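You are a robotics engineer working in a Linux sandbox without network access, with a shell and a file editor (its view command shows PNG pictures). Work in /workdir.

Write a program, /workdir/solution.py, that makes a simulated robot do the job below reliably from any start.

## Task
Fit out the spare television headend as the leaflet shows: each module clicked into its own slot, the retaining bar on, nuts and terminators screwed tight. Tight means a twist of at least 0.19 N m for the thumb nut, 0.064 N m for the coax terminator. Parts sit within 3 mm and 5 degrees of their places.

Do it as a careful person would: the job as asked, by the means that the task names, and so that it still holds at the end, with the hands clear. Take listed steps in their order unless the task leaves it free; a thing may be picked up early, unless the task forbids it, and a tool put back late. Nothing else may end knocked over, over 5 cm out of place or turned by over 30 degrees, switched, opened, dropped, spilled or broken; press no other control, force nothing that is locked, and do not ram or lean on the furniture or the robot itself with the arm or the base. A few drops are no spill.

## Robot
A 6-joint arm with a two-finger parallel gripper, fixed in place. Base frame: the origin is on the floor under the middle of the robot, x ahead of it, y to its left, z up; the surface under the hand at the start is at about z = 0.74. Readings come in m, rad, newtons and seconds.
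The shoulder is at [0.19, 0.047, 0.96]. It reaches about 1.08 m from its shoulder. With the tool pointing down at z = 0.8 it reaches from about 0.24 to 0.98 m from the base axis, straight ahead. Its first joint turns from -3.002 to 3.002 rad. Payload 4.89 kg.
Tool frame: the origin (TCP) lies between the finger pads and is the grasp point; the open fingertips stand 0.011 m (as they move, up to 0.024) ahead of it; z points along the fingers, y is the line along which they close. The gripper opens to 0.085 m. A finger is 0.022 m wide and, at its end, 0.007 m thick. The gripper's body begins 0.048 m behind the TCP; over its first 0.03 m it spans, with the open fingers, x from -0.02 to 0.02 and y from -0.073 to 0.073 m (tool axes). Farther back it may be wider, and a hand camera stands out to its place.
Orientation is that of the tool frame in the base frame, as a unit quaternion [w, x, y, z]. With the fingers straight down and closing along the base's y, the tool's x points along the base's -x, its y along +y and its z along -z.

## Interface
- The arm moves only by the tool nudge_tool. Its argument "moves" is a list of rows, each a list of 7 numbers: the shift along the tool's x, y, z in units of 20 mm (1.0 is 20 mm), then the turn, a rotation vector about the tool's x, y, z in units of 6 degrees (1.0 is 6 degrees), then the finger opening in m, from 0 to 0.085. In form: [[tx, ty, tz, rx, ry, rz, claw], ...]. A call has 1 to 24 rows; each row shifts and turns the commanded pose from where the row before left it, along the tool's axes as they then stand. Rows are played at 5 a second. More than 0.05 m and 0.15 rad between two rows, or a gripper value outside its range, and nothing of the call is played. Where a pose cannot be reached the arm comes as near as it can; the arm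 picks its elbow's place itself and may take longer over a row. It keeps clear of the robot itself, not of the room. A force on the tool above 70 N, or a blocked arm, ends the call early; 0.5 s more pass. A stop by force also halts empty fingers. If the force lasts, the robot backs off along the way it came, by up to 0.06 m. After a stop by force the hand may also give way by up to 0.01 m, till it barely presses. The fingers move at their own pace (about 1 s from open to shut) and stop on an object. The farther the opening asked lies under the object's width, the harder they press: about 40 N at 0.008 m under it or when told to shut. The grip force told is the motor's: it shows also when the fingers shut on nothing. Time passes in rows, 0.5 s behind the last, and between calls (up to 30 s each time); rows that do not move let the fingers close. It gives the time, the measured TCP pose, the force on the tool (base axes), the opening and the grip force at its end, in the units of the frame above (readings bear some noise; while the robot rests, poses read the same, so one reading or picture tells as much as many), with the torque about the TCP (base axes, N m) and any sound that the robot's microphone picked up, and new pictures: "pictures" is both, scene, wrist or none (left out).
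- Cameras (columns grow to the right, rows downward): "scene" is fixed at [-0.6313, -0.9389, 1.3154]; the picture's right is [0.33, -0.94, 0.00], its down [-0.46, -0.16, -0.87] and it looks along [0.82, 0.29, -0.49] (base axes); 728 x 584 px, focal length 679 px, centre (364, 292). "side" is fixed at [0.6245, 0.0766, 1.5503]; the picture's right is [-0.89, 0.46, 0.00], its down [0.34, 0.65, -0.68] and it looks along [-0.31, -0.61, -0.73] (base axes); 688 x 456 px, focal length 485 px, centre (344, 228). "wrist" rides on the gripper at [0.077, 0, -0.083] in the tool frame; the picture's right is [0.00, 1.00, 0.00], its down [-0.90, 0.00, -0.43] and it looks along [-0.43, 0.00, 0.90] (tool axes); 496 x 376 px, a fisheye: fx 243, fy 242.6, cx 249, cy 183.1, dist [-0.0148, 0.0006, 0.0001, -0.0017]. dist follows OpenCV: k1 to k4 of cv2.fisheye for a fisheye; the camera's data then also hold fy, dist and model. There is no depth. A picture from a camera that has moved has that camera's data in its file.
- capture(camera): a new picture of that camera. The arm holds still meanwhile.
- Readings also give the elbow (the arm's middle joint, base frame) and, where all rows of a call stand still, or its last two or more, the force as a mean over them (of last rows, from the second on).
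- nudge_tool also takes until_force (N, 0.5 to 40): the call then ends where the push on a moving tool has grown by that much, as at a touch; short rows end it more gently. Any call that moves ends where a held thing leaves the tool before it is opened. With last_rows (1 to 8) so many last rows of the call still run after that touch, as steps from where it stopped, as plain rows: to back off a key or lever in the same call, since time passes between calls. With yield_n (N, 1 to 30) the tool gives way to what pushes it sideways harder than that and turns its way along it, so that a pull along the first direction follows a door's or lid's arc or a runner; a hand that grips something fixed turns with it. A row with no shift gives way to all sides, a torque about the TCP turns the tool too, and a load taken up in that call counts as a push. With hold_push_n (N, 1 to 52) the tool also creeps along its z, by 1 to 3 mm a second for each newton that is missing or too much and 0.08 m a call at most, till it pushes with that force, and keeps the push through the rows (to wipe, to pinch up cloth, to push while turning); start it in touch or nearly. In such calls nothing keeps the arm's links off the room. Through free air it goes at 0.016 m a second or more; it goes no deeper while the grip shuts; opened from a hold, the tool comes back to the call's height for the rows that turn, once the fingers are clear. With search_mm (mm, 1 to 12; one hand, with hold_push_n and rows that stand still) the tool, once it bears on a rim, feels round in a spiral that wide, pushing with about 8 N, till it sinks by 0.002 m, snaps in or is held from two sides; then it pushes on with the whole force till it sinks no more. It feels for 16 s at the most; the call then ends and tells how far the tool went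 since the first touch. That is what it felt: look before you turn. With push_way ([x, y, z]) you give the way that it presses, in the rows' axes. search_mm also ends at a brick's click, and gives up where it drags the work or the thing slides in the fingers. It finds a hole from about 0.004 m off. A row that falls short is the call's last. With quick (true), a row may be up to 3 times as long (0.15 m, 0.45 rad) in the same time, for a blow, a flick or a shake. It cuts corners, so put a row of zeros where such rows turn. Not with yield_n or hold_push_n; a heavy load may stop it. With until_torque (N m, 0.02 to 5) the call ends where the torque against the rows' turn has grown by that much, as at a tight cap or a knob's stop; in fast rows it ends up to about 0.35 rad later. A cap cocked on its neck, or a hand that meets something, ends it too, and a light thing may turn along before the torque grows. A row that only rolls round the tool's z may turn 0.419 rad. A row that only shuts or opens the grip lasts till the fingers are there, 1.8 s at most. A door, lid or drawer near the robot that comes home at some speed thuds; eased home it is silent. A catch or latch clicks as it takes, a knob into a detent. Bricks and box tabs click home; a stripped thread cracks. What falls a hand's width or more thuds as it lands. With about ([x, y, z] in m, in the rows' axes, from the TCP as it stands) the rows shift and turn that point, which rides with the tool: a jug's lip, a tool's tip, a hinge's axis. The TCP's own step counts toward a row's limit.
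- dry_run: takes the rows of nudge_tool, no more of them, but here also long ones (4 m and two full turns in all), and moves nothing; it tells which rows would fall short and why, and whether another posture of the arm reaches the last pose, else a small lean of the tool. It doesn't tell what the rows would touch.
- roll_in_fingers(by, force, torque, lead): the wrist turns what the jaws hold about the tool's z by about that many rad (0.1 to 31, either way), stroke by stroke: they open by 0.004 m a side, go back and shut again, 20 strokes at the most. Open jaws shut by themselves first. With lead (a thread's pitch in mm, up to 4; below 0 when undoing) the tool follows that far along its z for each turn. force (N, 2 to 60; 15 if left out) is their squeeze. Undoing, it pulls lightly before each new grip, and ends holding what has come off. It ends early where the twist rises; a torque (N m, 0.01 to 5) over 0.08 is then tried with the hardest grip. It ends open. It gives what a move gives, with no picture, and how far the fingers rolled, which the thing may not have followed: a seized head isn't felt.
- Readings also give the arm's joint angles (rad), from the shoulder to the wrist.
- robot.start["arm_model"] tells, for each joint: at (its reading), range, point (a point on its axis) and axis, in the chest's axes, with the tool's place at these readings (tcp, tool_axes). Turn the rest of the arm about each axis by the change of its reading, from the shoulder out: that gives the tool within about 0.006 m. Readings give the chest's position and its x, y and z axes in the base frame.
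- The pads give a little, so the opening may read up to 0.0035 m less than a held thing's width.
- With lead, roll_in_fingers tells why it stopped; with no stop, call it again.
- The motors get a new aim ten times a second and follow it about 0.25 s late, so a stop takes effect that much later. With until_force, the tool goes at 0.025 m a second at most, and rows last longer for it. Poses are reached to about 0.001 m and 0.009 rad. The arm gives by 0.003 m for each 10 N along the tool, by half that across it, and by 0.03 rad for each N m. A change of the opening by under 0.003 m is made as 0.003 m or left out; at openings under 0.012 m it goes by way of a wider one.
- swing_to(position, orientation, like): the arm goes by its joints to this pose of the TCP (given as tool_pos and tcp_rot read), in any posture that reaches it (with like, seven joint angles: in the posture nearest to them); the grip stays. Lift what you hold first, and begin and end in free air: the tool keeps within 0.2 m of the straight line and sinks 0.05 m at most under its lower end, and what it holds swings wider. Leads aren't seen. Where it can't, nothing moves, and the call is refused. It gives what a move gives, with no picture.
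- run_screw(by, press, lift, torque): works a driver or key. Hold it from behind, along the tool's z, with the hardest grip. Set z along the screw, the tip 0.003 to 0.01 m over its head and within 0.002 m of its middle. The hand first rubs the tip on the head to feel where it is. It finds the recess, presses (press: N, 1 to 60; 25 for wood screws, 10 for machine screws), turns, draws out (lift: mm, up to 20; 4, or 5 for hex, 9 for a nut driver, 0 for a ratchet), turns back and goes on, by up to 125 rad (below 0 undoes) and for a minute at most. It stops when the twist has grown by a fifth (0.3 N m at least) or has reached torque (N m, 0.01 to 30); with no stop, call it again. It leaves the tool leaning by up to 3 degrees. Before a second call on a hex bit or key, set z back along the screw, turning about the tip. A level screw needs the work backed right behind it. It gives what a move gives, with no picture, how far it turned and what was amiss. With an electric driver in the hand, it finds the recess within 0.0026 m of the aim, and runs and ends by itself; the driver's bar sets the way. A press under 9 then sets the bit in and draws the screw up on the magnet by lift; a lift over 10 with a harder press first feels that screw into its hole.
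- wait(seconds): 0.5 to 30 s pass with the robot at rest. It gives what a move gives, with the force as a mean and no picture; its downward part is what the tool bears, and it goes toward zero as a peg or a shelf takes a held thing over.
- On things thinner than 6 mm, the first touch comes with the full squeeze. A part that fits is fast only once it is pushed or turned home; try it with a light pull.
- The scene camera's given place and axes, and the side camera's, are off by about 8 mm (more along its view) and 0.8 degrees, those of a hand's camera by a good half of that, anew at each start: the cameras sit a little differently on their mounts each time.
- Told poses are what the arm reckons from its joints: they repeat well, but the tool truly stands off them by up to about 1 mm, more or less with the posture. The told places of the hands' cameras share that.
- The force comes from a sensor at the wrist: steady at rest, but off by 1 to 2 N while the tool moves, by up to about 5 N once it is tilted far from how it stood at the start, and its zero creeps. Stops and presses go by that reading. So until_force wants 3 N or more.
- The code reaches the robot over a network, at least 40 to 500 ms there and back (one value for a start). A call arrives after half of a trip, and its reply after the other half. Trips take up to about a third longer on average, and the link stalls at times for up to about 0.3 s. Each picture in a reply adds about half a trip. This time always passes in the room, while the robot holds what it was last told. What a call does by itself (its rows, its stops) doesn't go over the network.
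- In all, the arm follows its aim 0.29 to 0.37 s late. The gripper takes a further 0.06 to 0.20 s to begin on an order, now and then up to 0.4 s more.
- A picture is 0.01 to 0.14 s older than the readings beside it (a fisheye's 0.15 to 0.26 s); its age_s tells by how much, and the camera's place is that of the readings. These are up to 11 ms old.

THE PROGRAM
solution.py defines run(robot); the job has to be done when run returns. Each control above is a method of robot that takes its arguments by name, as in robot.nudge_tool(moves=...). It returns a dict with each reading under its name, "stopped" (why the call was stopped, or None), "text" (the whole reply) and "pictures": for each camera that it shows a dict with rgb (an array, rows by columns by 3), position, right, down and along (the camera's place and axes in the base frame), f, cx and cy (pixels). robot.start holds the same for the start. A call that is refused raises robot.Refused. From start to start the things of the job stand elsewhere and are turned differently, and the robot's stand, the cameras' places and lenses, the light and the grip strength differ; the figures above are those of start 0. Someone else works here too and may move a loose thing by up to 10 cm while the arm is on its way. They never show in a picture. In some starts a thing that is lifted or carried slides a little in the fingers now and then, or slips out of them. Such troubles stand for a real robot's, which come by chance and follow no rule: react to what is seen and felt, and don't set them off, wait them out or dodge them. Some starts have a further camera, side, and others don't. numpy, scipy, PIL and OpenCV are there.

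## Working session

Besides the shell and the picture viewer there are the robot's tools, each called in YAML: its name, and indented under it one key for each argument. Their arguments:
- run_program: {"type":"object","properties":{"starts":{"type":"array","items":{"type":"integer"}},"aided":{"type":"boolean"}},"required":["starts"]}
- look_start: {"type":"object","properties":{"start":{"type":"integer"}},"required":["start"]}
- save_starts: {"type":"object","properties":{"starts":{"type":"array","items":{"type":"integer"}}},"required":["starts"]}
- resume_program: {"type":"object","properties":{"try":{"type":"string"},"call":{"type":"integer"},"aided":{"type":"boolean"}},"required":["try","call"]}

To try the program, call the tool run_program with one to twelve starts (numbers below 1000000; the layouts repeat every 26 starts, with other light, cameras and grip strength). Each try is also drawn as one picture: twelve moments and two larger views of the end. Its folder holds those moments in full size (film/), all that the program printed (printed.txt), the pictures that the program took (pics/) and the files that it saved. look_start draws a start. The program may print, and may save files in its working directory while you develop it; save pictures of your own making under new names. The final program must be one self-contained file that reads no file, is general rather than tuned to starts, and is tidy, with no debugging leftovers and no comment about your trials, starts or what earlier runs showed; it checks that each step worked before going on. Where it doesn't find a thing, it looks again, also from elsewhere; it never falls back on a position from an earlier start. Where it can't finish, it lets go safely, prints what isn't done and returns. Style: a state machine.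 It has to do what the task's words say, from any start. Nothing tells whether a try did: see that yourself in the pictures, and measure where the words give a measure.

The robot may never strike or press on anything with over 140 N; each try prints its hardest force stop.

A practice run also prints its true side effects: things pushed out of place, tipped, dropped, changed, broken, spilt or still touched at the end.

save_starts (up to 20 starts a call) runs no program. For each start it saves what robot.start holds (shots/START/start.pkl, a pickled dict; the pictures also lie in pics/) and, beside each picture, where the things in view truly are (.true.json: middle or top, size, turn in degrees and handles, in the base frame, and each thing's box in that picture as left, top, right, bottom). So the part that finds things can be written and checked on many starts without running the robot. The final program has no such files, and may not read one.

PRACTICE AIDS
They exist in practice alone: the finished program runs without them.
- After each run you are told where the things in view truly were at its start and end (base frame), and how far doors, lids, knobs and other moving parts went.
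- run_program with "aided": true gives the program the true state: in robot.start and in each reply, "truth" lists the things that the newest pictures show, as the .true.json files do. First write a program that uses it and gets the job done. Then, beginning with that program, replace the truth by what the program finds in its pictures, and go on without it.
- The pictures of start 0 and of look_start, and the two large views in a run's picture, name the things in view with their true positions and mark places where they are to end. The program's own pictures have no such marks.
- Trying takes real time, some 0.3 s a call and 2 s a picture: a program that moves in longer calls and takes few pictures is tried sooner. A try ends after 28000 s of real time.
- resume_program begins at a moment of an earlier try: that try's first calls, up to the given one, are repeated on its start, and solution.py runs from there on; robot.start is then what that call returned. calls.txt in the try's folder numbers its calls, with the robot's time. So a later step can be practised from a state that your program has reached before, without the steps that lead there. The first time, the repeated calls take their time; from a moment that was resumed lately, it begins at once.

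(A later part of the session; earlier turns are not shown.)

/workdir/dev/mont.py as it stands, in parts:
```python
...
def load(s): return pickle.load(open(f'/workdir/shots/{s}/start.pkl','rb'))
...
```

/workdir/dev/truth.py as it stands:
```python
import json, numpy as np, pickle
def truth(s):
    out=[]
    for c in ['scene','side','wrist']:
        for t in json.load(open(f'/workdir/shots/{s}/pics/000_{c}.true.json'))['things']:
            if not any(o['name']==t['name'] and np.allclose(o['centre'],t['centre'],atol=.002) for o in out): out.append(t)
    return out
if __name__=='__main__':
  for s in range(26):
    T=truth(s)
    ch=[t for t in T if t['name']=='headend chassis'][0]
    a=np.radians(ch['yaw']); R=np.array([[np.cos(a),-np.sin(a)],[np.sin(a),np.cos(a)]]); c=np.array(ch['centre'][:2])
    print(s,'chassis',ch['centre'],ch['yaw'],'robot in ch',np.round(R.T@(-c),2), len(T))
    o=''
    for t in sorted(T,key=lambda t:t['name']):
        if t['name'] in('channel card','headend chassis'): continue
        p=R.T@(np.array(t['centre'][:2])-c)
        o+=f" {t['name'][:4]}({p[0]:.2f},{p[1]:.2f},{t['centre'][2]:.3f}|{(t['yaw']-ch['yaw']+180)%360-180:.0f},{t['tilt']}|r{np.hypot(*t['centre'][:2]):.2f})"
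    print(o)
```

```bash
cd /workdir && python3 - <<'E'
import sys; sys.path.insert(0,'dev')
from truth import *
for s in range(26):
    T=truth(s)
    print(s, sorted(set(t['name'] for t in T)) if s in (3,4) else '', [(t['name'],t['centre'],t['yaw'],t['size']) for t in T if 'stand' in t['name'] or 'chassis' in t['name']])
E
```

```text
0  [('headend chassis', [0.332, -0.615, 0.799], -135.0, [0.38, 0.104, 0.119]), ('card stand', [0.585, -0.345, 0.758], -120.0, [0.18, 0.22, 0.036])]
1  [('headend chassis', [0.368, -0.58, 0.799], -135.0, [0.38, 0.104, 0.119])]
2  [('headend chassis', [0.403, -0.615, 0.799], -135.0, [0.38, 0.104, 0.119]), ('card stand', [0.666, -0.424, 0.758], -136.0, [0.18, 0.22, 0.036])]
3 ['blank filler', 'channel card', 'coax terminator', 'fan module', 'headend chassis', 'module stand', 'power module', 'retaining bar', 'thumb nut'] [('headend chassis', [0.438, 0.438, 0.799], -45.0, [0.38, 0.104, 0.119]), ('module stand', [0.698, 0.278, 0.758], -45.0, [0.131, 0.11, 0.036])]
4 ['blank filler', 'card stand', 'channel card', 'coax terminator', 'fan module', 'power module', 'retaining bar', 'thumb nut'] [('card stand', [0.633, -0.358, 0.758], -137.0, [0.18, 0.22, 0.036])]
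5  [('headend chassis', [0.72, -0.2, 0.799], -90.0, [0.38, 0.104, 0.119]), ('card stand', [0.721, 0.172, 0.758], -66.0, [0.18, 0.22, 0.036])]
6  [('headend chassis', [0.368, -0.651, 0.799], -135.0, [0.38, 0.104, 0.119])]
7  [('card stand', [0.714, -0.251, 0.758], -148.0, [0.18, 0.22, 0.036])]
8  [('headend chassis', [0.67, 0.35, 0.799], -90.0, [0.38, 0.104, 0.119])]
9  [('headend chassis', [0.57, 0.25, 0.799], -90.0, [0.38, 0.104, 0.119]), ('card stand', [0.681, 0.585, 0.758], -91.0, [0.18, 0.22, 0.036])]
10  [('headend chassis', [0.62, -0.1, 0.799], -90.0, [0.38, 0.104, 0.119]), ('card stand', [0.667, 0.266, 0.758], -102.0, [0.18, 0.22, 0.036])]
11  []
12  [('headend chassis', [0.62, -0.3, 0.799], -90.0, [0.38, 0.104, 0.119])]
13  [('card stand', [0.563, -0.323, 0.758], -123.0, [0.18, 0.22, 0.036])]
14  [('headend chassis', [0.77, -0.1, 0.799], -90.0, [0.38, 0.104, 0.119])]
15  [('card stand', [0.352, 0.66, 0.758], -29.0, [0.18, 0.22, 0.036])]
16  [('card stand', [0.585, -0.274, 0.758], -112.0, [0.18, 0.22, 0.036])]
17  [('headend chassis', [0.439, -0.58, 0.799], -135.0, [0.38, 0.104, 0.119])]
18  [('headend chassis', [0.438, -0.651, 0.799], -135.0, [0.38, 0.104, 0.119])]
19  [('card stand', [0.651, -0.322, 0.758], -125.0, [0.18, 0.22, 0.036])]
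20  []
21  []
22  [('headend chassis', [0.439, -0.58, 0.799], -135.0, [0.38, 0.104, 0.119]), ('card stand', [0.73, -0.378, 0.758], -105.0, [0.18, 0.22, 0.036])]
23  [('headend chassis', [0.439, -0.65, 0.799], -135.0, [0.38, 0.104, 0.119]), ('card stand', [0.71, -0.409, 0.758], -120.0, [0.18, 0.22, 0.036])]
24  [('headend chassis', [0.509, -0.58, 0.799], -135.0, [0.38, 0.104, 0.119])]
25  []
```

```bash
cd /workdir && python3 - <<'E'
import sys; sys.path.insert(0,'dev')
from truth import *
for s in range(26):
    T=truth(s)
    o=f'{s:2d}'
    for t in sorted(T,key=lambda t:t['name']):
        if t['name'] in('channel card','card stand','module stand'): continue
        p=t['centre']
        o+=f" {t['name'][:2]}({p[0]:.2f},{p[1]:.2f},{p[2]-.74:.3f}|{t['yaw']:.0f},{t['tilt']}|r{np.hypot(*t['centre'][:2]):.2f})".replace('0.','.')
    print(o)
E
```

```text
 0 bl(.31,-.44,.012|125,89|r.54) co(.02,-.87,.007|-56,90|r.87) co(.05,-.61,.007|-128,90|r.61) fa(-.07,-.93,.018|84,89|r.93) he(.33,-.61,.059|-135,0|r.70) po(.37,-.72,.023|132,89|r.81) re(.32,-.91,.007|55,0|r.96) th(.03,-.70,.008|-93,0|r.70) th(.09,-.82,.008|84,0|r.83)
 1 bl(.44,-.21,.012|139,89|r.48) co(.12,-.76,.007|-34,90|r.77) co(.18,-.58,.007|-21,90|r.61) fa(.03,-.87,.018|-68,89|r.87) he(.37,-.58,.059|-135,0|r.69) po(.34,-.85,.023|51,89|r.91) re(.30,-.40,.007|19,0|r.50) th(.07,-.71,.008|-140,0|r.71) th(.43,-.70,.008|132,0|r.82)
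 2 bl(.75,-.26,.012|-110,89|r.79) co(.09,-.92,.007|-163,90|r.92) co(.35,-.91,.007|-109,90|r.97) fa(.01,-.76,.018|34,89|r.76) he(.40,-.61,.059|-135,0|r.74) po(.16,-.66,.023|43,89|r.68) re(.56,-.70,.007|54,0|r.89) th(.51,-.86,.008|135,0|r1.00) th(.24,-.61,.008|-174,0|r.66)
 3 bl(.20,.50,.012|134,89|r.54) co(.74,.38,.007|134,90|r.84) co(.47,.19,.007|-64,90|r.51) fa(.56,.14,.018|-57,89|r.57) he(.44,.44,.059|-45,0|r.62) po(.69,.01,.023|-179,89|r.69) re(.54,.53,.007|154,0|r.76) th(.38,.37,.008|160,0|r.53) th(.61,.21,.008|158,0|r.65)
 4 bl(.46,-.32,.012|140,89|r.56) co(.05,-.83,.007|105,90|r.83) co(.03,-.88,.007|-170,90|r.88) fa(.19,-1.00,.018|-124,89|r1.01) po(.43,-.89,.023|-107,89|r.99) re(.65,-.58,.007|52,0|r.87) th(.23,-.49,.008|-160,0|r.54) th(.19,-.81,.008|-69,0|r.83)
 5 bl(.83,-.10,.012|36,89|r.84) co(.65,-.72,.007|91,90|r.97) co(.61,-.36,.007|142,90|r.71) fa(.78,-.70,.018|-154,89|r1.05) he(.72,-.20,.059|-90,0|r.75) po(.66,-.53,.023|-26,89|r.84) re(.53,-.13,.007|107,0|r.54) th(.55,-.51,.008|39,0|r.75) th(.60,-.64,.008|100,0|r.88)
 6 bl(.64,-.64,.012|125,89|r.90) co(.15,-.66,.007|86,90|r.68) co(-.00,-.71,.007|140,90|r.71) fa(.49,-.76,.018|12,89|r.91) he(.37,-.65,.059|-135,0|r.75) po(-.05,-.95,.023|88,89|r.96) re(.26,-.44,.007|-147,0|r.51) th(.05,-.64,.008|-61,0|r.65) th(.09,-.85,.008|-129,0|r.85)
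 7 bl(.58,-.15,.012|-139,89|r.60) co(.51,-.67,.007|164,90|r.84) co(.50,-.74,.007|145,90|r.90) fa(.20,-.92,.018|117,89|r.94) po(.32,-.46,.023|-158,89|r.56) re(.69,-.58,.007|55,0|r.90) th(.05,-.70,.008|25,0|r.70) th(.29,-.65,.008|35,0|r.72)
 8 bl(.44,.53,.012|44,89|r.69) co(.92,-.01,.007|-23,90|r.92) co(.69,-.05,.007|-151,90|r.69) fa(.57,-.11,.018|-61,89|r.58) he(.67,.35,.059|-90,0|r.76) po(.82,.35,.023|112,89|r.89) re(.41,.31,.007|-102,0|r.51) th(.58,.08,.008|-103,0|r.59) th(.87,.22,.008|-13,0|r.89)
 9 bl(.36,.46,.021|18,94|r.59) co(.75,-.01,.007|-63,90|r.75) co(.28,-.07,.007|-107,90|r.28) fa(.48,-.16,.018|-175,89|r.51) he(.57,.25,.059|-90,0|r.62) po(.74,.12,.023|-30,89|r.75) re(.35,.39,.007|114,0|r.53) th(.58,-.19,.008|111,0|r.61) th(.46,.14,.008|164,0|r.47)
10 bl(.77,.06,.012|62,89|r.77) co(.78,-.34,.007|-108,90|r.85) co(.37,-.31,.007|113,90|r.48) fa(.78,-.23,.018|29,89|r.82) he(.62,-.10,.059|-90,0|r.63) po(.73,-.57,.023|-62,89|r.92) re(.51,-.09,.007|-79,0|r.51) th(.42,-.20,.008|127,0|r.47) th(.72,-.06,.008|57,0|r.73)
11 bl(.27,.71,.012|105,89|r.76) co(1.08,.21,.007|32,90|r1.10) co(.73,.06,.007|-113,90|r.73) fa(.77,.18,.018|-74,89|r.79) po(.98,.13,.023|-84,89|r.99) re(.61,.41,.007|-43,0|r.73) th(.63,.25,.008|85,0|r.68) th(.68,.27,.008|157,0|r.73)
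12 bl(.76,-.12,.012|-19,89|r.77) co(.71,-.42,.007|48,90|r.82) co(.42,-.72,.007|-94,90|r.83) fa(.83,-.37,.018|35,89|r.91) he(.62,-.30,.059|-90,0|r.69) po(.82,-.61,.023|167,89|r1.02) re(.51,-.36,.007|90,0|r.63) th(.55,-.59,.008|117,0|r.81) th(.48,-.60,.008|101,0|r.77)
13 bl(.52,-.64,.012|138,89|r.82) co(.24,-.96,.007|-54,90|r.99) co(.38,-.85,.007|34,90|r.93) fa(-.01,-.81,.018|-114,89|r.81) po(.06,-.98,.023|-7,89|r.98) re(.22,-.51,.007|55,0|r.56) th(.12,-.76,.008|-100,0|r.76) th(.40,-.69,.008|135,0|r.80)
14 bl(.63,.21,.012|-107,89|r.66) co(.90,-.25,.007|-125,90|r.93) co(.54,-.54,.007|-14,90|r.76) fa(.72,-.48,.018|-129,89|r.87) he(.77,-.10,.059|-90,0|r.78) po(.87,-.56,.023|121,89|r1.03) re(.59,-.06,.007|-97,0|r.60) th(.55,-.39,.008|-84,0|r.67) th(.62,-.29,.008|-142,0|r.69)
15 bl(.38,.36,.020|31,101|r.52) co(.73,.19,.007|143,90|r.75) co(.76,.06,.007|99,90|r.76) fa(.89,.32,.018|116,89|r.95) po(.61,.06,.023|-7,89|r.61) re(.37,.31,.007|121,0|r.48) th(.95,-.03,.008|-125,0|r.95) th(.83,.07,.008|96,0|r.83)
16 bl(.28,-.41,.012|145,89|r.50) co(.19,-.63,.007|81,90|r.66) co(.31,-.96,.007|-127,90|r1.01) fa(-.04,-.93,.018|11,89|r.93) po(.02,-.67,.023|94,89|r.67) re(.54,-.61,.007|-132,0|r.81) th(.12,-.53,.008|90,0|r.55) th(.26,-.98,.008|-70,0|r1.01)
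17 bl(.63,-.61,.012|-156,89|r.88) co(.34,-.96,.007|26,90|r1.02) co(.45,-.93,.007|173,90|r1.03) fa(.06,-.81,.018|152,89|r.81) he(.44,-.58,.059|-135,0|r.73) po(.21,-.62,.023|-107,89|r.66) re(.42,-.45,.007|39,0|r.62) th(.20,-.92,.008|74,0|r.94) th(.13,-.74,.008|43,0|r.75)
18 bl(.41,-.46,.023|-26,89|r.61) co(-.01,-.88,.007|-13,90|r.88) co(.16,-.80,.007|121,90|r.82) fa(.17,-1.02,.018|100,89|r1.03) he(.44,-.65,.059|-135,0|r.78) po(.49,-.83,.023|155,89|r.96) re(.35,-.51,.007|59,0|r.62) th(.15,-.86,.008|1,0|r.88) th(.20,-.54,.008|-23,0|r.58)
19 bl(.76,-.44,.012|-127,89|r.88) co(.12,-.71,.007|93,90|r.72) co(.04,-.93,.007|51,90|r.93) fa(.15,-.58,.018|-132,89|r.60) po(.21,-.97,.023|-54,89|r.99) re(.36,-.53,.007|-135,0|r.64) th(.42,-.82,.008|-102,0|r.92) th(.30,-.51,.008|-113,0|r.60)
20 bl(.59,.29,.012|-15,89|r.66) co(.47,-.52,.007|96,90|r.70) co(.44,-.14,.007|-170,90|r.46) fa(.85,-.33,.018|-109,89|r.92) po(.81,-.18,.023|152,89|r.83) re(.58,-.22,.007|-91,0|r.62) th(.91,-.42,.008|168,0|r1.01) th(.50,-.26,.008|-108,0|r.56)
21 bl(.74,-.20,.012|-110,89|r.77) co(.15,-.74,.007|-30,90|r.76) co(.02,-.78,.007|172,90|r.78) fa(.20,-.48,.018|-146,89|r.52) po(.11,-.65,.023|139,89|r.66) re(.43,-.37,.007|51,0|r.57) th(.13,-.79,.008|115,0|r.80) th(.43,-.91,.008|53,0|r1.01)
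22 bl(.52,-.37,.018|93,87|r.64) co(.08,-.66,.007|44,90|r.66) co(.17,-.62,.007|-174,90|r.64) fa(.16,-.96,.018|-107,89|r.98) he(.44,-.58,.059|-135,0|r.73) po(.39,-.89,.023|48,89|r.97) re(.21,-.51,.007|-136,0|r.55) th(.19,-.69,.008|28,0|r.72) th(.46,-.74,.008|-115,0|r.87)
23 bl(.32,-.54,.019|146,88|r.62) co(.22,-.63,.007|155,90|r.67) co(.04,-.86,.007|-138,90|r.86) fa(.15,-1.01,.018|-78,89|r1.02) he(.44,-.65,.059|-135,0|r.78) po(.12,-.80,.023|-153,89|r.81) re(.30,-.63,.007|-136,0|r.70) th(.49,-.86,.008|5,0|r.99) th(.53,-.73,.008|108,0|r.90)
24 bl(.86,-.20,.012|118,89|r.88) co(.25,-.73,.007|-167,90|r.77) co(.50,-.75,.007|-12,90|r.90) fa(.26,-.98,.018|85,89|r1.02) he(.51,-.58,.059|-135,0|r.77) po(.14,-.63,.023|-180,89|r.65) re(.45,-.44,.007|-133,0|r.63) th(.26,-.47,.008|2,0|r.53) th(.22,-.78,.008|-101,0|r.82)
25 bl(.60,-.01,.012|-76,89|r.60) co(.72,-.51,.007|167,90|r.88) fa(.94,-.19,.018|-156,89|r.96) po(.94,-.31,.023|0,89|r.99) re(.59,-.38,.007|102,0|r.70) th(.67,-.14,.008|171,0|r.68) th(.87,-.60,.008|101,0|r1.06)
```

```bash
cd /workdir && python3 - <<'E'
import pickle, cv2, numpy as np
im=pickle.load(open('shots/10/start.pkl','rb'))['pictures']['scene']['rgb'][:,:,::-1]
c=im[100:350,90:370]
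cv2.imwrite('dev/a.png',cv2.resize(c,None,fx=4,fy=4,interpolation=cv2.INTER_CUBIC))
E
```

```text
(no output)
```

View /workdir/dev/a.png

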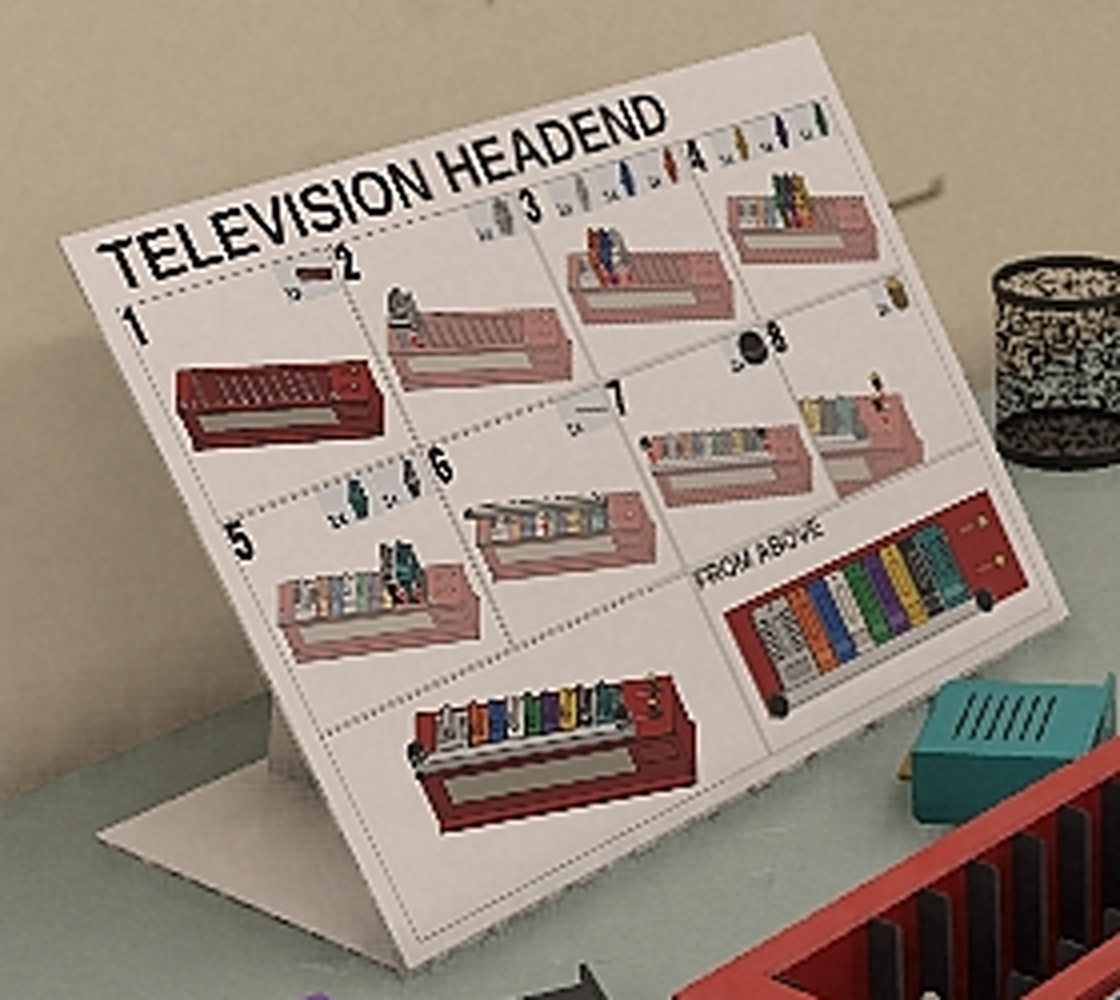

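```bash
cd /workdir && python3 - <<'E'
import pickle
for s in range(0,26,3):
    d=pickle.load(open(f'shots/{s}/start.pkl','rb'))
    w=d['pictures']['wrist']; print({k:v for k,v in w.items() if k in('f','fy','cx','cy','dist')}, d['arm_model']['point'][0], d['chest position'], d['arm_model']['range'][0])
E
pip list 2>/dev/null | head -60; free -g
cat > solution.py <<'E'
import numpy as np, pickle, time, os, sys
from scipy.spatial.transform import Rotation as Rot
def q2R(q): return Rot.from_quat([q[1],q[2],q[3],q[0]]).as_matrix()
def R2q(R):
    q=Rot.from_matrix(R).as_quat(); return [float(q[3]),float(q[0]),float(q[1]),float(q[2])]
def Rz(a): return Rot.from_euler('z',a).as_matrix()
def Ry(a): return Rot.from_euler('y',a).as_matrix()
DOWN=np.diag([-1.,1,-1])
class A:
    def __init__(s,r): s.r=r; s.l=r.start; s.log=[]; s.claw=.085
    def pose(s): return np.array(s.l['tool_pos']),q2R(s.l['tcp_rot'])
    def go(s,p,R,pic=None):
        p0,R0=s.pose(); rv=Rot.from_matrix(R0.T@R).as_rotvec()
        n=int(max(1,np.ceil(np.linalg.norm(p-p0)/.045),np.ceil(np.linalg.norm(rv)/.14)))
        rows=[];Rc=R0
        for i in range(n):
            rows.append([*(Rc.T@(p-p0)/n/.02),*(rv/n/np.radians(6)),s.claw]); Rc=Rc@Rot.from_rotvec(rv/n).as_matrix()
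        rows=[[float(x) for x in r] for r in rows]
        for i in range(0,n,24):
            t=time.time()
            s.l=s.r.nudge_tool(moves=rows[i:i+24])
            p1,R1=s.pose()
            print('go',n,round(time.time()-t,2),s.l['time'],s.l['stopped'],np.round(p1-p,4),np.round(Rot.from_matrix(R.T@R1).as_rotvec(),4),s.l['joint angles'])
    def snap(s,name):
        t=time.time()
        w=s.r.wait(seconds=.5); print(w['text'])
        c=s.r.capture(camera='wrist'); print('cap',time.time()-t); 
        s.log.append((name,c,w))
def run(robot):
    print(os.getcwd(), os.path.exists('/workdir/dev'))
    a=A(robot)
    c=np.array([.332,-.615,0]); yaw=np.radians(-135)
    Rc=Rz(yaw)
    def look(name,tgt,h,az,tilt=0):
        # camera axis through tgt at distance h
        R=Rz(az)@DOWN@Ry(tilt)
        al=R@np.array([-.43,0,.9]); cam=np.array(tgt)-al*h
        a.go(cam-R@np.array([.077,0,-.083]),R); a.snap(name)
    az=np.radians(-45)
    look('ch',c+[0,0,.84],.3,az)
    look('ch_top',c+[0,0,.84],.26,az,.445)
    for x in(-.12,0,.12):
        look('ch_near',c+Rc@[x,0,0]+[0,0,.84],.17,az,.3)
    look('cards',[.585,-.345,.84],.2,az+.26,.3)
    look('cards',[.585,-.345,.84],.2,az+.26+1.57,0)
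    print(a.log[0][1].keys(), a.log[0][1]['text'])
    pickle.dump(a.log,open('log.pkl','wb'))
E
```

```text
{'f': 243.0, 'cx': 249.0, 'cy': 183.1, 'fy': 242.6, 'dist': array([-0.0148,  0.0006,  0.0001, -0.0017])} [0.06, 0.0, 0.0] [-0.0, -0.0, 0.9599] [-2.96706, 2.96706]
{'f': 243.0, 'cx': 249.0, 'cy': 183.1, 'fy': 242.6, 'dist': array([-0.0148,  0.0006,  0.0001, -0.0017])} [0.06, 0.0, 0.0] [0.0, -0.0001, 0.9599] [-2.96706, 2.96706]
{'f': 243.0, 'cx': 249.0, 'cy': 183.1, 'fy': 242.6, 'dist': array([-0.0148,  0.0006,  0.0001, -0.0017])} [0.06, 0.0, 0.0] [-0.0, -0.0, 0.9599] [-2.96706, 2.96706]
{'f': 243.0, 'cx': 249.0, 'cy': 183.1, 'fy': 242.6, 'dist': array([-0.0148,  0.0006,  0.0001, -0.0017])} [0.06, 0.0, 0.0] [0.0001, 0.0001, 0.9601] [-2.96706, 2.96706]
{'f': 243.0, 'cx': 249.0, 'cy': 183.1, 'fy': 242.6, 'dist': array([-0.0148,  0.0006,  0.0001, -0.0017])} [0.06, 0.0, 0.0] [0.0001, 0.0002, 0.9601] [-2.96706, 2.96706]
{'f': 243.0, 'cx': 249.0, 'cy': 183.1, 'fy': 242.6, 'dist': array([-0.0148,  0.0006,  0.0001, -0.0017])} [0.06, 0.0, 0.0] [0.0, -0.0001, 0.9598] [-2.96706, 2.96706]
{'f': 243.0, 'cx': 249.0, 'cy': 183.1, 'fy': 242.6, 'dist': array([-0.0148,  0.0006,  0.0001, -0.0017])} [0.06, 0.0, 0.0] [0.0001, 0.0001, 0.9599] [-2.96706, 2.96706]
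{'f': 243.0, 'cx': 249.0, 'cy': 183.1, 'fy': 242.6, 'dist': array([-0.0148,  0.0006,  0.0001, -0.0017])} [0.06, 0.0, 0.0] [0.0, 0.0, 0.9599] [-2.96706, 2.96706]
{'f': 243.0, 'cx': 249.0, 'cy': 183.1, 'fy': 242.6, 'dist': array([-0.0148,  0.0006,  0.0001, -0.0017])} [0.06, 0.0, 0.0] [0.0001, 0.0, 0.9598] [-2.96706, 2.96706]
               total        used        free      shared  buff/cache   available
Mem:               3           0           3           0           0           3
Swap:              0           0           0
```

run_program:
  starts: [0]
  aided: true

```text
start 0: the program ran to its end; ended at 31 s after 21 calls; force stops 0; side effects: none; picture: runs/004_start0/film.png
truly, at the start (base frame, m): retaining bar middle [0.315, -0.905, 0.747], turned 55.0 degrees; power module middle [0.368, -0.724, 0.763], turned 132.0 degrees; fan module middle [-0.075, -0.927, 0.758], turned 84.0 degrees; channel card middle [0.62, -0.391, 0.799], turned -120.0 degrees; channel card middle [0.501, -0.377, 0.799], turned -120.0 degrees; channel card middle [0.643, -0.351, 0.799], turned -120.0 degrees; channel card middle [0.57, -0.257, 0.799], turned -120.0 degrees; channel card middle [0.597, -0.431, 0.799], turned -120.0 degrees; channel card middle [0.547, -0.297, 0.799], turned -120.0 degrees; blank filler middle [0.306, -0.443, 0.752], turned 125.0 degrees; thumb nut middle [0.032, -0.697, 0.748], turned -93.0 degrees; thumb nut middle [0.088, -0.821, 0.748], turned 84.0 degrees; coax terminator middle [0.02, -0.869, 0.747], turned -56.0 degrees; coax terminator middle [0.05, -0.611, 0.747], turned -128.0 degrees; headend chassis middle [0.332, -0.615, 0.799], turned -135.0 degrees; card stand middle [0.585, -0.345, 0.758], turned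 -120.0 degrees
truly, at the end (base frame, m): retaining bar middle [0.315, -0.905, 0.747], turned 55.0 degrees; power module middle [0.368, -0.724, 0.763], turned 132.0 degrees; fan module middle [-0.075, -0.927, 0.758], turned 84.0 degrees; channel card middle [0.62, -0.391, 0.799], turned -120.0 degrees; channel card middle [0.501, -0.377, 0.799], turned -120.0 degrees; channel card middle [0.643, -0.351, 0.799], turned -120.0 degrees; channel card middle [0.57, -0.257, 0.799], turned -120.0 degrees; channel card middle [0.597, -0.431, 0.799], turned -120.0 degrees; channel card middle [0.547, -0.297, 0.799], turned -120.0 degrees; blank filler middle [0.306, -0.443, 0.752], turned 125.0 degrees; thumb nut middle [0.032, -0.697, 0.748], turned -93.0 degrees; thumb nut middle [0.088, -0.821, 0.748], turned 84.0 degrees; coax terminator middle [0.02, -0.869, 0.747], turned -56.0 degrees; coax terminator middle [0.05, -0.611, 0.747], turned -128.0 degrees; card stand middle [0.585, -0.345, 0.758], turned -120.0 degrees; headend chassis middle [0.332, -0.615, 0.799], turned -135.0 degrees
ing: 0.0851
grip_force: 0.1
joint angles: [-1.138, 0.649, 0.0, 1.271, 1.637, 1.67, -0.339]
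elbow: [0.1739, -0.2301, 1.299]
chest position: [-0.0, -0.0, 0.9599]
chest axes: [[1.0, 0.0, 0.0], [0.0, 1.0, 0.0], [0.0, 0.0, 1.0]]
cap 3.3650810718536377
go 3 1.55 13.7 None [-0.001   0.001  -0.0009] [-0.0051 -0.0023  0.0008] [-1.288, 0.717, 0.0, 1.159, 1.611, 1.709, -0.483]
time: 15.1
tool_pos: [0.3483, -0.6314, 0.9047]
tcp_rot: [-0.137, 0.379, 0.913, 0.058]
contact_force: [0.7, 1.0, 0.7]
mean force: [0.74, 1.05, 0.71]
moment: [-0.17, 0.08, 0.04]
opening: 0.0851
grip_force: 0.2
joint angles: [-1.286, 0.717, 0.0, 1.161, 1.613, 1.71, -0.483]
elbow: [0.145, -0.2658, 1.28]
chest position: [-0.0, -0.0, 0.9599]
chest axes: [[1.0, 0.0, 0.0], [0.0, 1.0, 0.0], [0.0, 0.0, 1.0]]
cap 2.7853317260742188
go 3 1.39 17.5 None [0.0006 0.0001 0.0001] [0.0008 0.0016 0.0017] [-1.415, 0.845, 0.0, 0.935, 1.532, 1.747, -0.606]
time: 18.9
tool_pos: [0.2651, -0.717, 0.9058]
tcp_rot: [-0.139, 0.379, 0.913, 0.058]
contact_force: [1.0, 0.6, -0.5]
mean force: [1.02, 0.64, -0.39]
moment: [-0.07, 0.16, 0.05]
opening: 0.0851
grip_force: 0.1
joint angles: [-1.415, 0.845, 0.0, 0.934, 1.532, 1.747, -0.606]
elbow: [0.1159, -0.3129, 1.2418]
chest position: [-0.0, -0.0, 0.9599]
chest axes: [[1.0, 0.0, 0.0], [0.0, 1.0, 0.0], [0.0, 0.0, 1.0]]
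cap 3.050034999847412
go 12 2.63 23.0 None [ 0.     -0.0004 -0.0001] [0.0025 0.0049 0.0032] [-0.761, 0.595, 0.0, 1.278, 1.578, 1.644, -0.222]
time: 24.5
tool_pos: [0.6023, -0.3559, 0.9354]
tcp_rot: [-0.146, 0.258, 0.954, 0.039]
contact_force: [0.2, 0.4, 0.6]
mean force: [0.36, 0.41, 0.58]
moment: [-0.11, -0.02, 0.01]
opening: 0.0851
grip_force: 0.1
joint angles: [-0.763, 0.595, 0.0, 1.278, 1.578, 1.641, -0.223]
elbow: [0.237, -0.159, 1.312]
chest position: [-0.0, -0.0, 0.9599]
chest axes: [[1.0, 0.0, 0.0], [0.0, 1.0, 0.0], [0.0, 0.0, 1.0]]
cap 3.065981864929199
go 12 2.38 28.6 None [ 0.0008 -0.0002  0.0001] [ 0.002  -0.0035 -0.0009] [-0.812, 0.394, 0.0, 1.635, 2.03, 1.567, -1.855]
time: 30.0
tool_pos: [0.5812, -0.353, 0.9369]
tcp_rot: [0.001, -0.499, 0.867, 0.0]
contact_force: [0.2, 0.4, -0.1]
mean force: [0.19, 0.43, -0.15]
moment: [-0.05, 0.04, -0.02]
opening: 0.0851
grip_force: 0.0
joint angles: [-0.812, 0.394, 0.0, 1.635, 2.03, 1.567, -1.855]
elbow: [0.1779, -0.1139, 1.352]
chest position: [-0.0, -0.0, 0.9599]
chest axes: [[1.0, 0.0, 0.0], [0.0, 1.0, 0.0], [0.0, 0.0, 1.0]]
cap 2.886427640914917
dict_keys(['stopped', 'text', 'taken', 'truth', 'pictures']) taken
```

```bash
cd /workdir && ls -R runs/004_start0 | head -70; head -30 runs/004_start0/printed.txt; cat runs/004_start0/calls.txt | head -30
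```

```text
runs/004_start0:
calls.txt
film
film.png
log.pkl
pics
printed.txt
solution.py

runs/004_start0/film:
00_0s.png
01_6s.png
02_6s.png
03_11s.png
04_11s.png
05_17s.png
06_17s.png
07_23s.png
08_23s.png
09_29s.png
10_29s.png
11_31s.png

runs/004_start0/pics:
000_scene.json
000_scene.png
000_side.json
000_side.png
000_wrist.json
000_wrist.png
003_wrist.json
003_wrist.png
007_wrist.json
007_wrist.png
011_wrist.json
011_wrist.png
014_wrist.json
014_wrist.png
018_wrist.json
018_wrist.png
022_wrist.json
022_wrist.png
026_wrist.json
026_wrist.png
/workdir/runs/004_start0 True
go 6 1.66 2.2 None [-0.0003  0.0002 -0.0003] [-0.0003  0.0045 -0.0014] [-1.4, 0.311, 0.0, 1.506, 1.813, 1.573, -0.616]
time: 3.6
tool_pos: [0.2951, -0.5778, 1.0268]
tcp_rot: [-0.002, 0.381, 0.925, 0.0]
contact_force: [0.9, 1.2, 0.7]
mean force: [0.88, 1.04, 0.71]
moment: [-0.17, 0.12, -0.01]
opening: 0.0851
grip_force: 0.1
joint angles: [-1.4, 0.311, 0.0, 1.506, 1.815, 1.573, -0.618]
elbow: [0.089, -0.1271, 1.365]
chest position: [-0.0, -0.0, 0.9599]
chest axes: [[1.0, 0.0, 0.0], [0.0, 1.0, 0.0], [0.0, 0.0, 1.0]]
cap 2.7912166118621826
go 4 1.63 6.1 None [ 0.0003 -0.0002  0.001 ] [ 0.0033 -0.0055 -0.0004] [-1.26, 0.803, 0.0, 0.78, 1.189, 1.77, -0.435]
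time: 7.5
tool_pos: [0.3561, -0.6391, 0.992]
tcp_rot: [-0.202, 0.373, 0.902, 0.083]
contact_force: [0.7, 0.5, 0.4]
mean force: [0.55, 0.52, 0.37]
moment: [-0.11, 0.05, 0.04]
opening: 0.0851
grip_force: 0.2
joint angles: [-1.26, 0.805, 0.0, 0.778, 1.187, 1.768, -0.435]
elbow: [0.16, -0.2899, 1.255]
chest position: [-0.0, -0.0, 0.9599]
chest axes: [[1.0, 0.0, 0.0], [0.0, 1.0, 0.0], [0.0, 0.0, 1.0]]
cap 3.296746015548706
go 4 1.45 10.0 None [ 0.0003 -0.0006  0.0003] [ 0.0005 -0.0003 -0.001 ] [-1.138, 0.649, 0.0, 1.269, 1.635, 1.672, -0.337]
1 2.2 s nudge_tool
2 3.6 s wait
3 4.0 s capture
4 6.1 s nudge_tool
5 7.5 s wait
6 7.9 s capture
7 10.0 s nudge_tool
8 11.4 s wait
9 11.8 s capture
10 13.7 s nudge_tool
11 15.1 s wait
12 15.6 s capture
13 17.5 s nudge_tool
14 18.9 s wait
15 19.3 s capture
16 23.0 s nudge_tool
17 24.5 s wait
18 24.9 s capture
19 28.6 s nudge_tool
20 30.0 s wait
21 30.4 s capture
```

View /workdir/runs/004_start0/film.png

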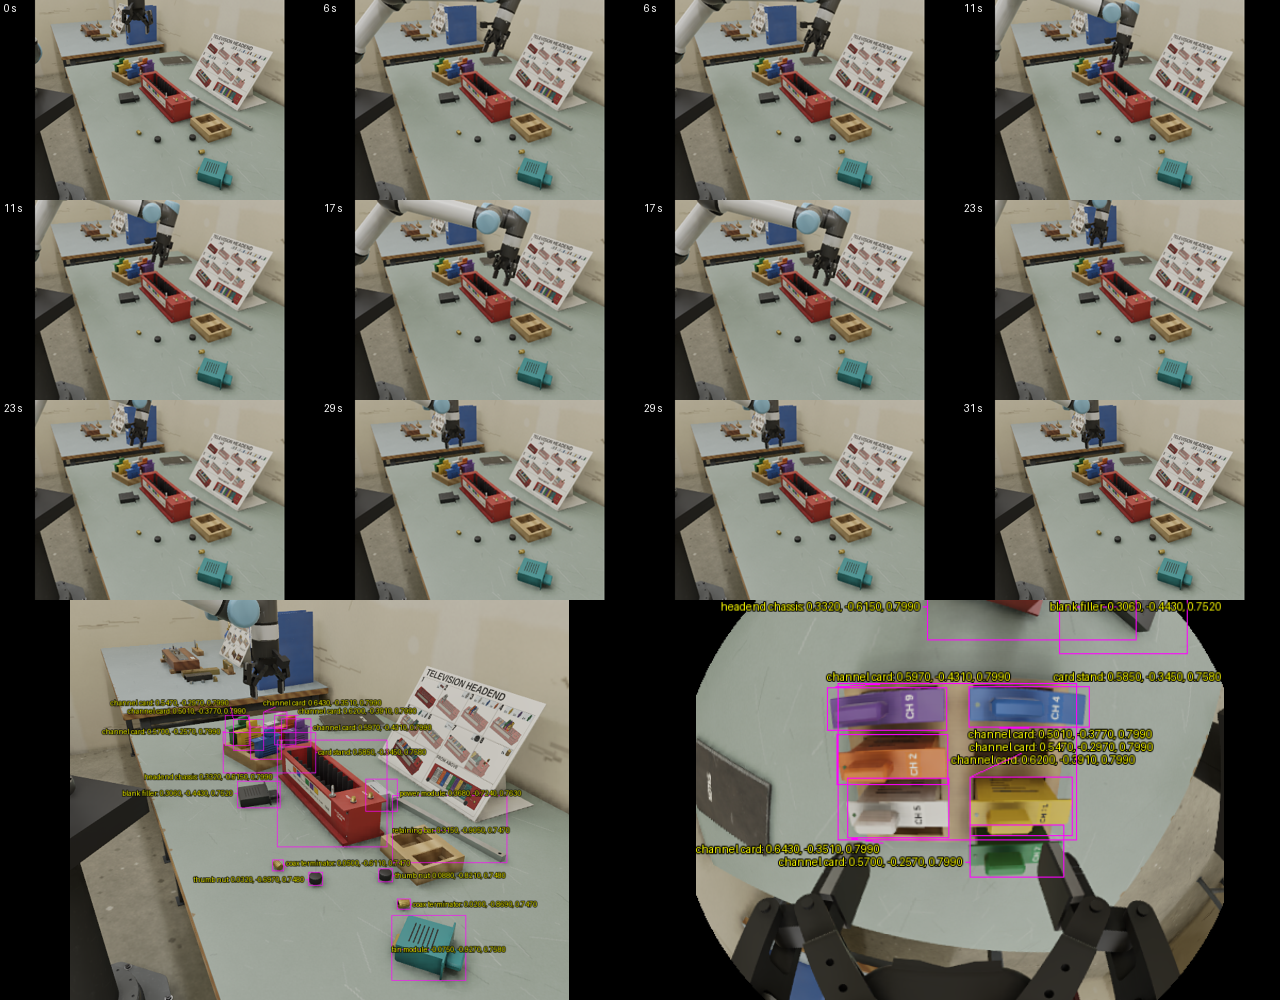

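```bash
cd /workdir && cat > dev/tile.py <<'E'
import sys, cv2, numpy as np
def tile(ims,cols,scale=1,out='/workdir/dev/a.png',labels=None):
    ims=[cv2.resize(i,None,fx=scale,fy=scale,interpolation=cv2.INTER_CUBIC if scale>1 else cv2.INTER_AREA) if scale!=1 else i.copy() for i in ims]
    h=max(i.shape[0] for i in ims); w=max(i.shape[1] for i in ims)
    ims=[cv2.copyMakeBorder(i,0,h-i.shape[0],0,w-i.shape[1],0) for i in ims]
    if labels:
        for i,l in zip(ims,labels): cv2.putText(i,str(l),(4,16),0,.55,(0,255,255),1,cv2.LINE_AA)
    while len(ims)%cols: ims.append(np.zeros_like(ims[0]))
    cv2.imwrite(out,np.vstack([np.hstack(ims[i:i+cols]) for i in range(0,len(ims),cols)]))
if __name__=='__main__':
    fs=sys.argv[3:]
    tile([cv2.imread(f) for f in fs],int(sys.argv[1]),float(sys.argv[2]),labels=[f.split('/')[-1][:-4] for f in fs])
E
python3 dev/tile.py 2 2 runs/004_start0/pics/0{03,11,14,18}_wrist.png
```

```text
(no output)
```

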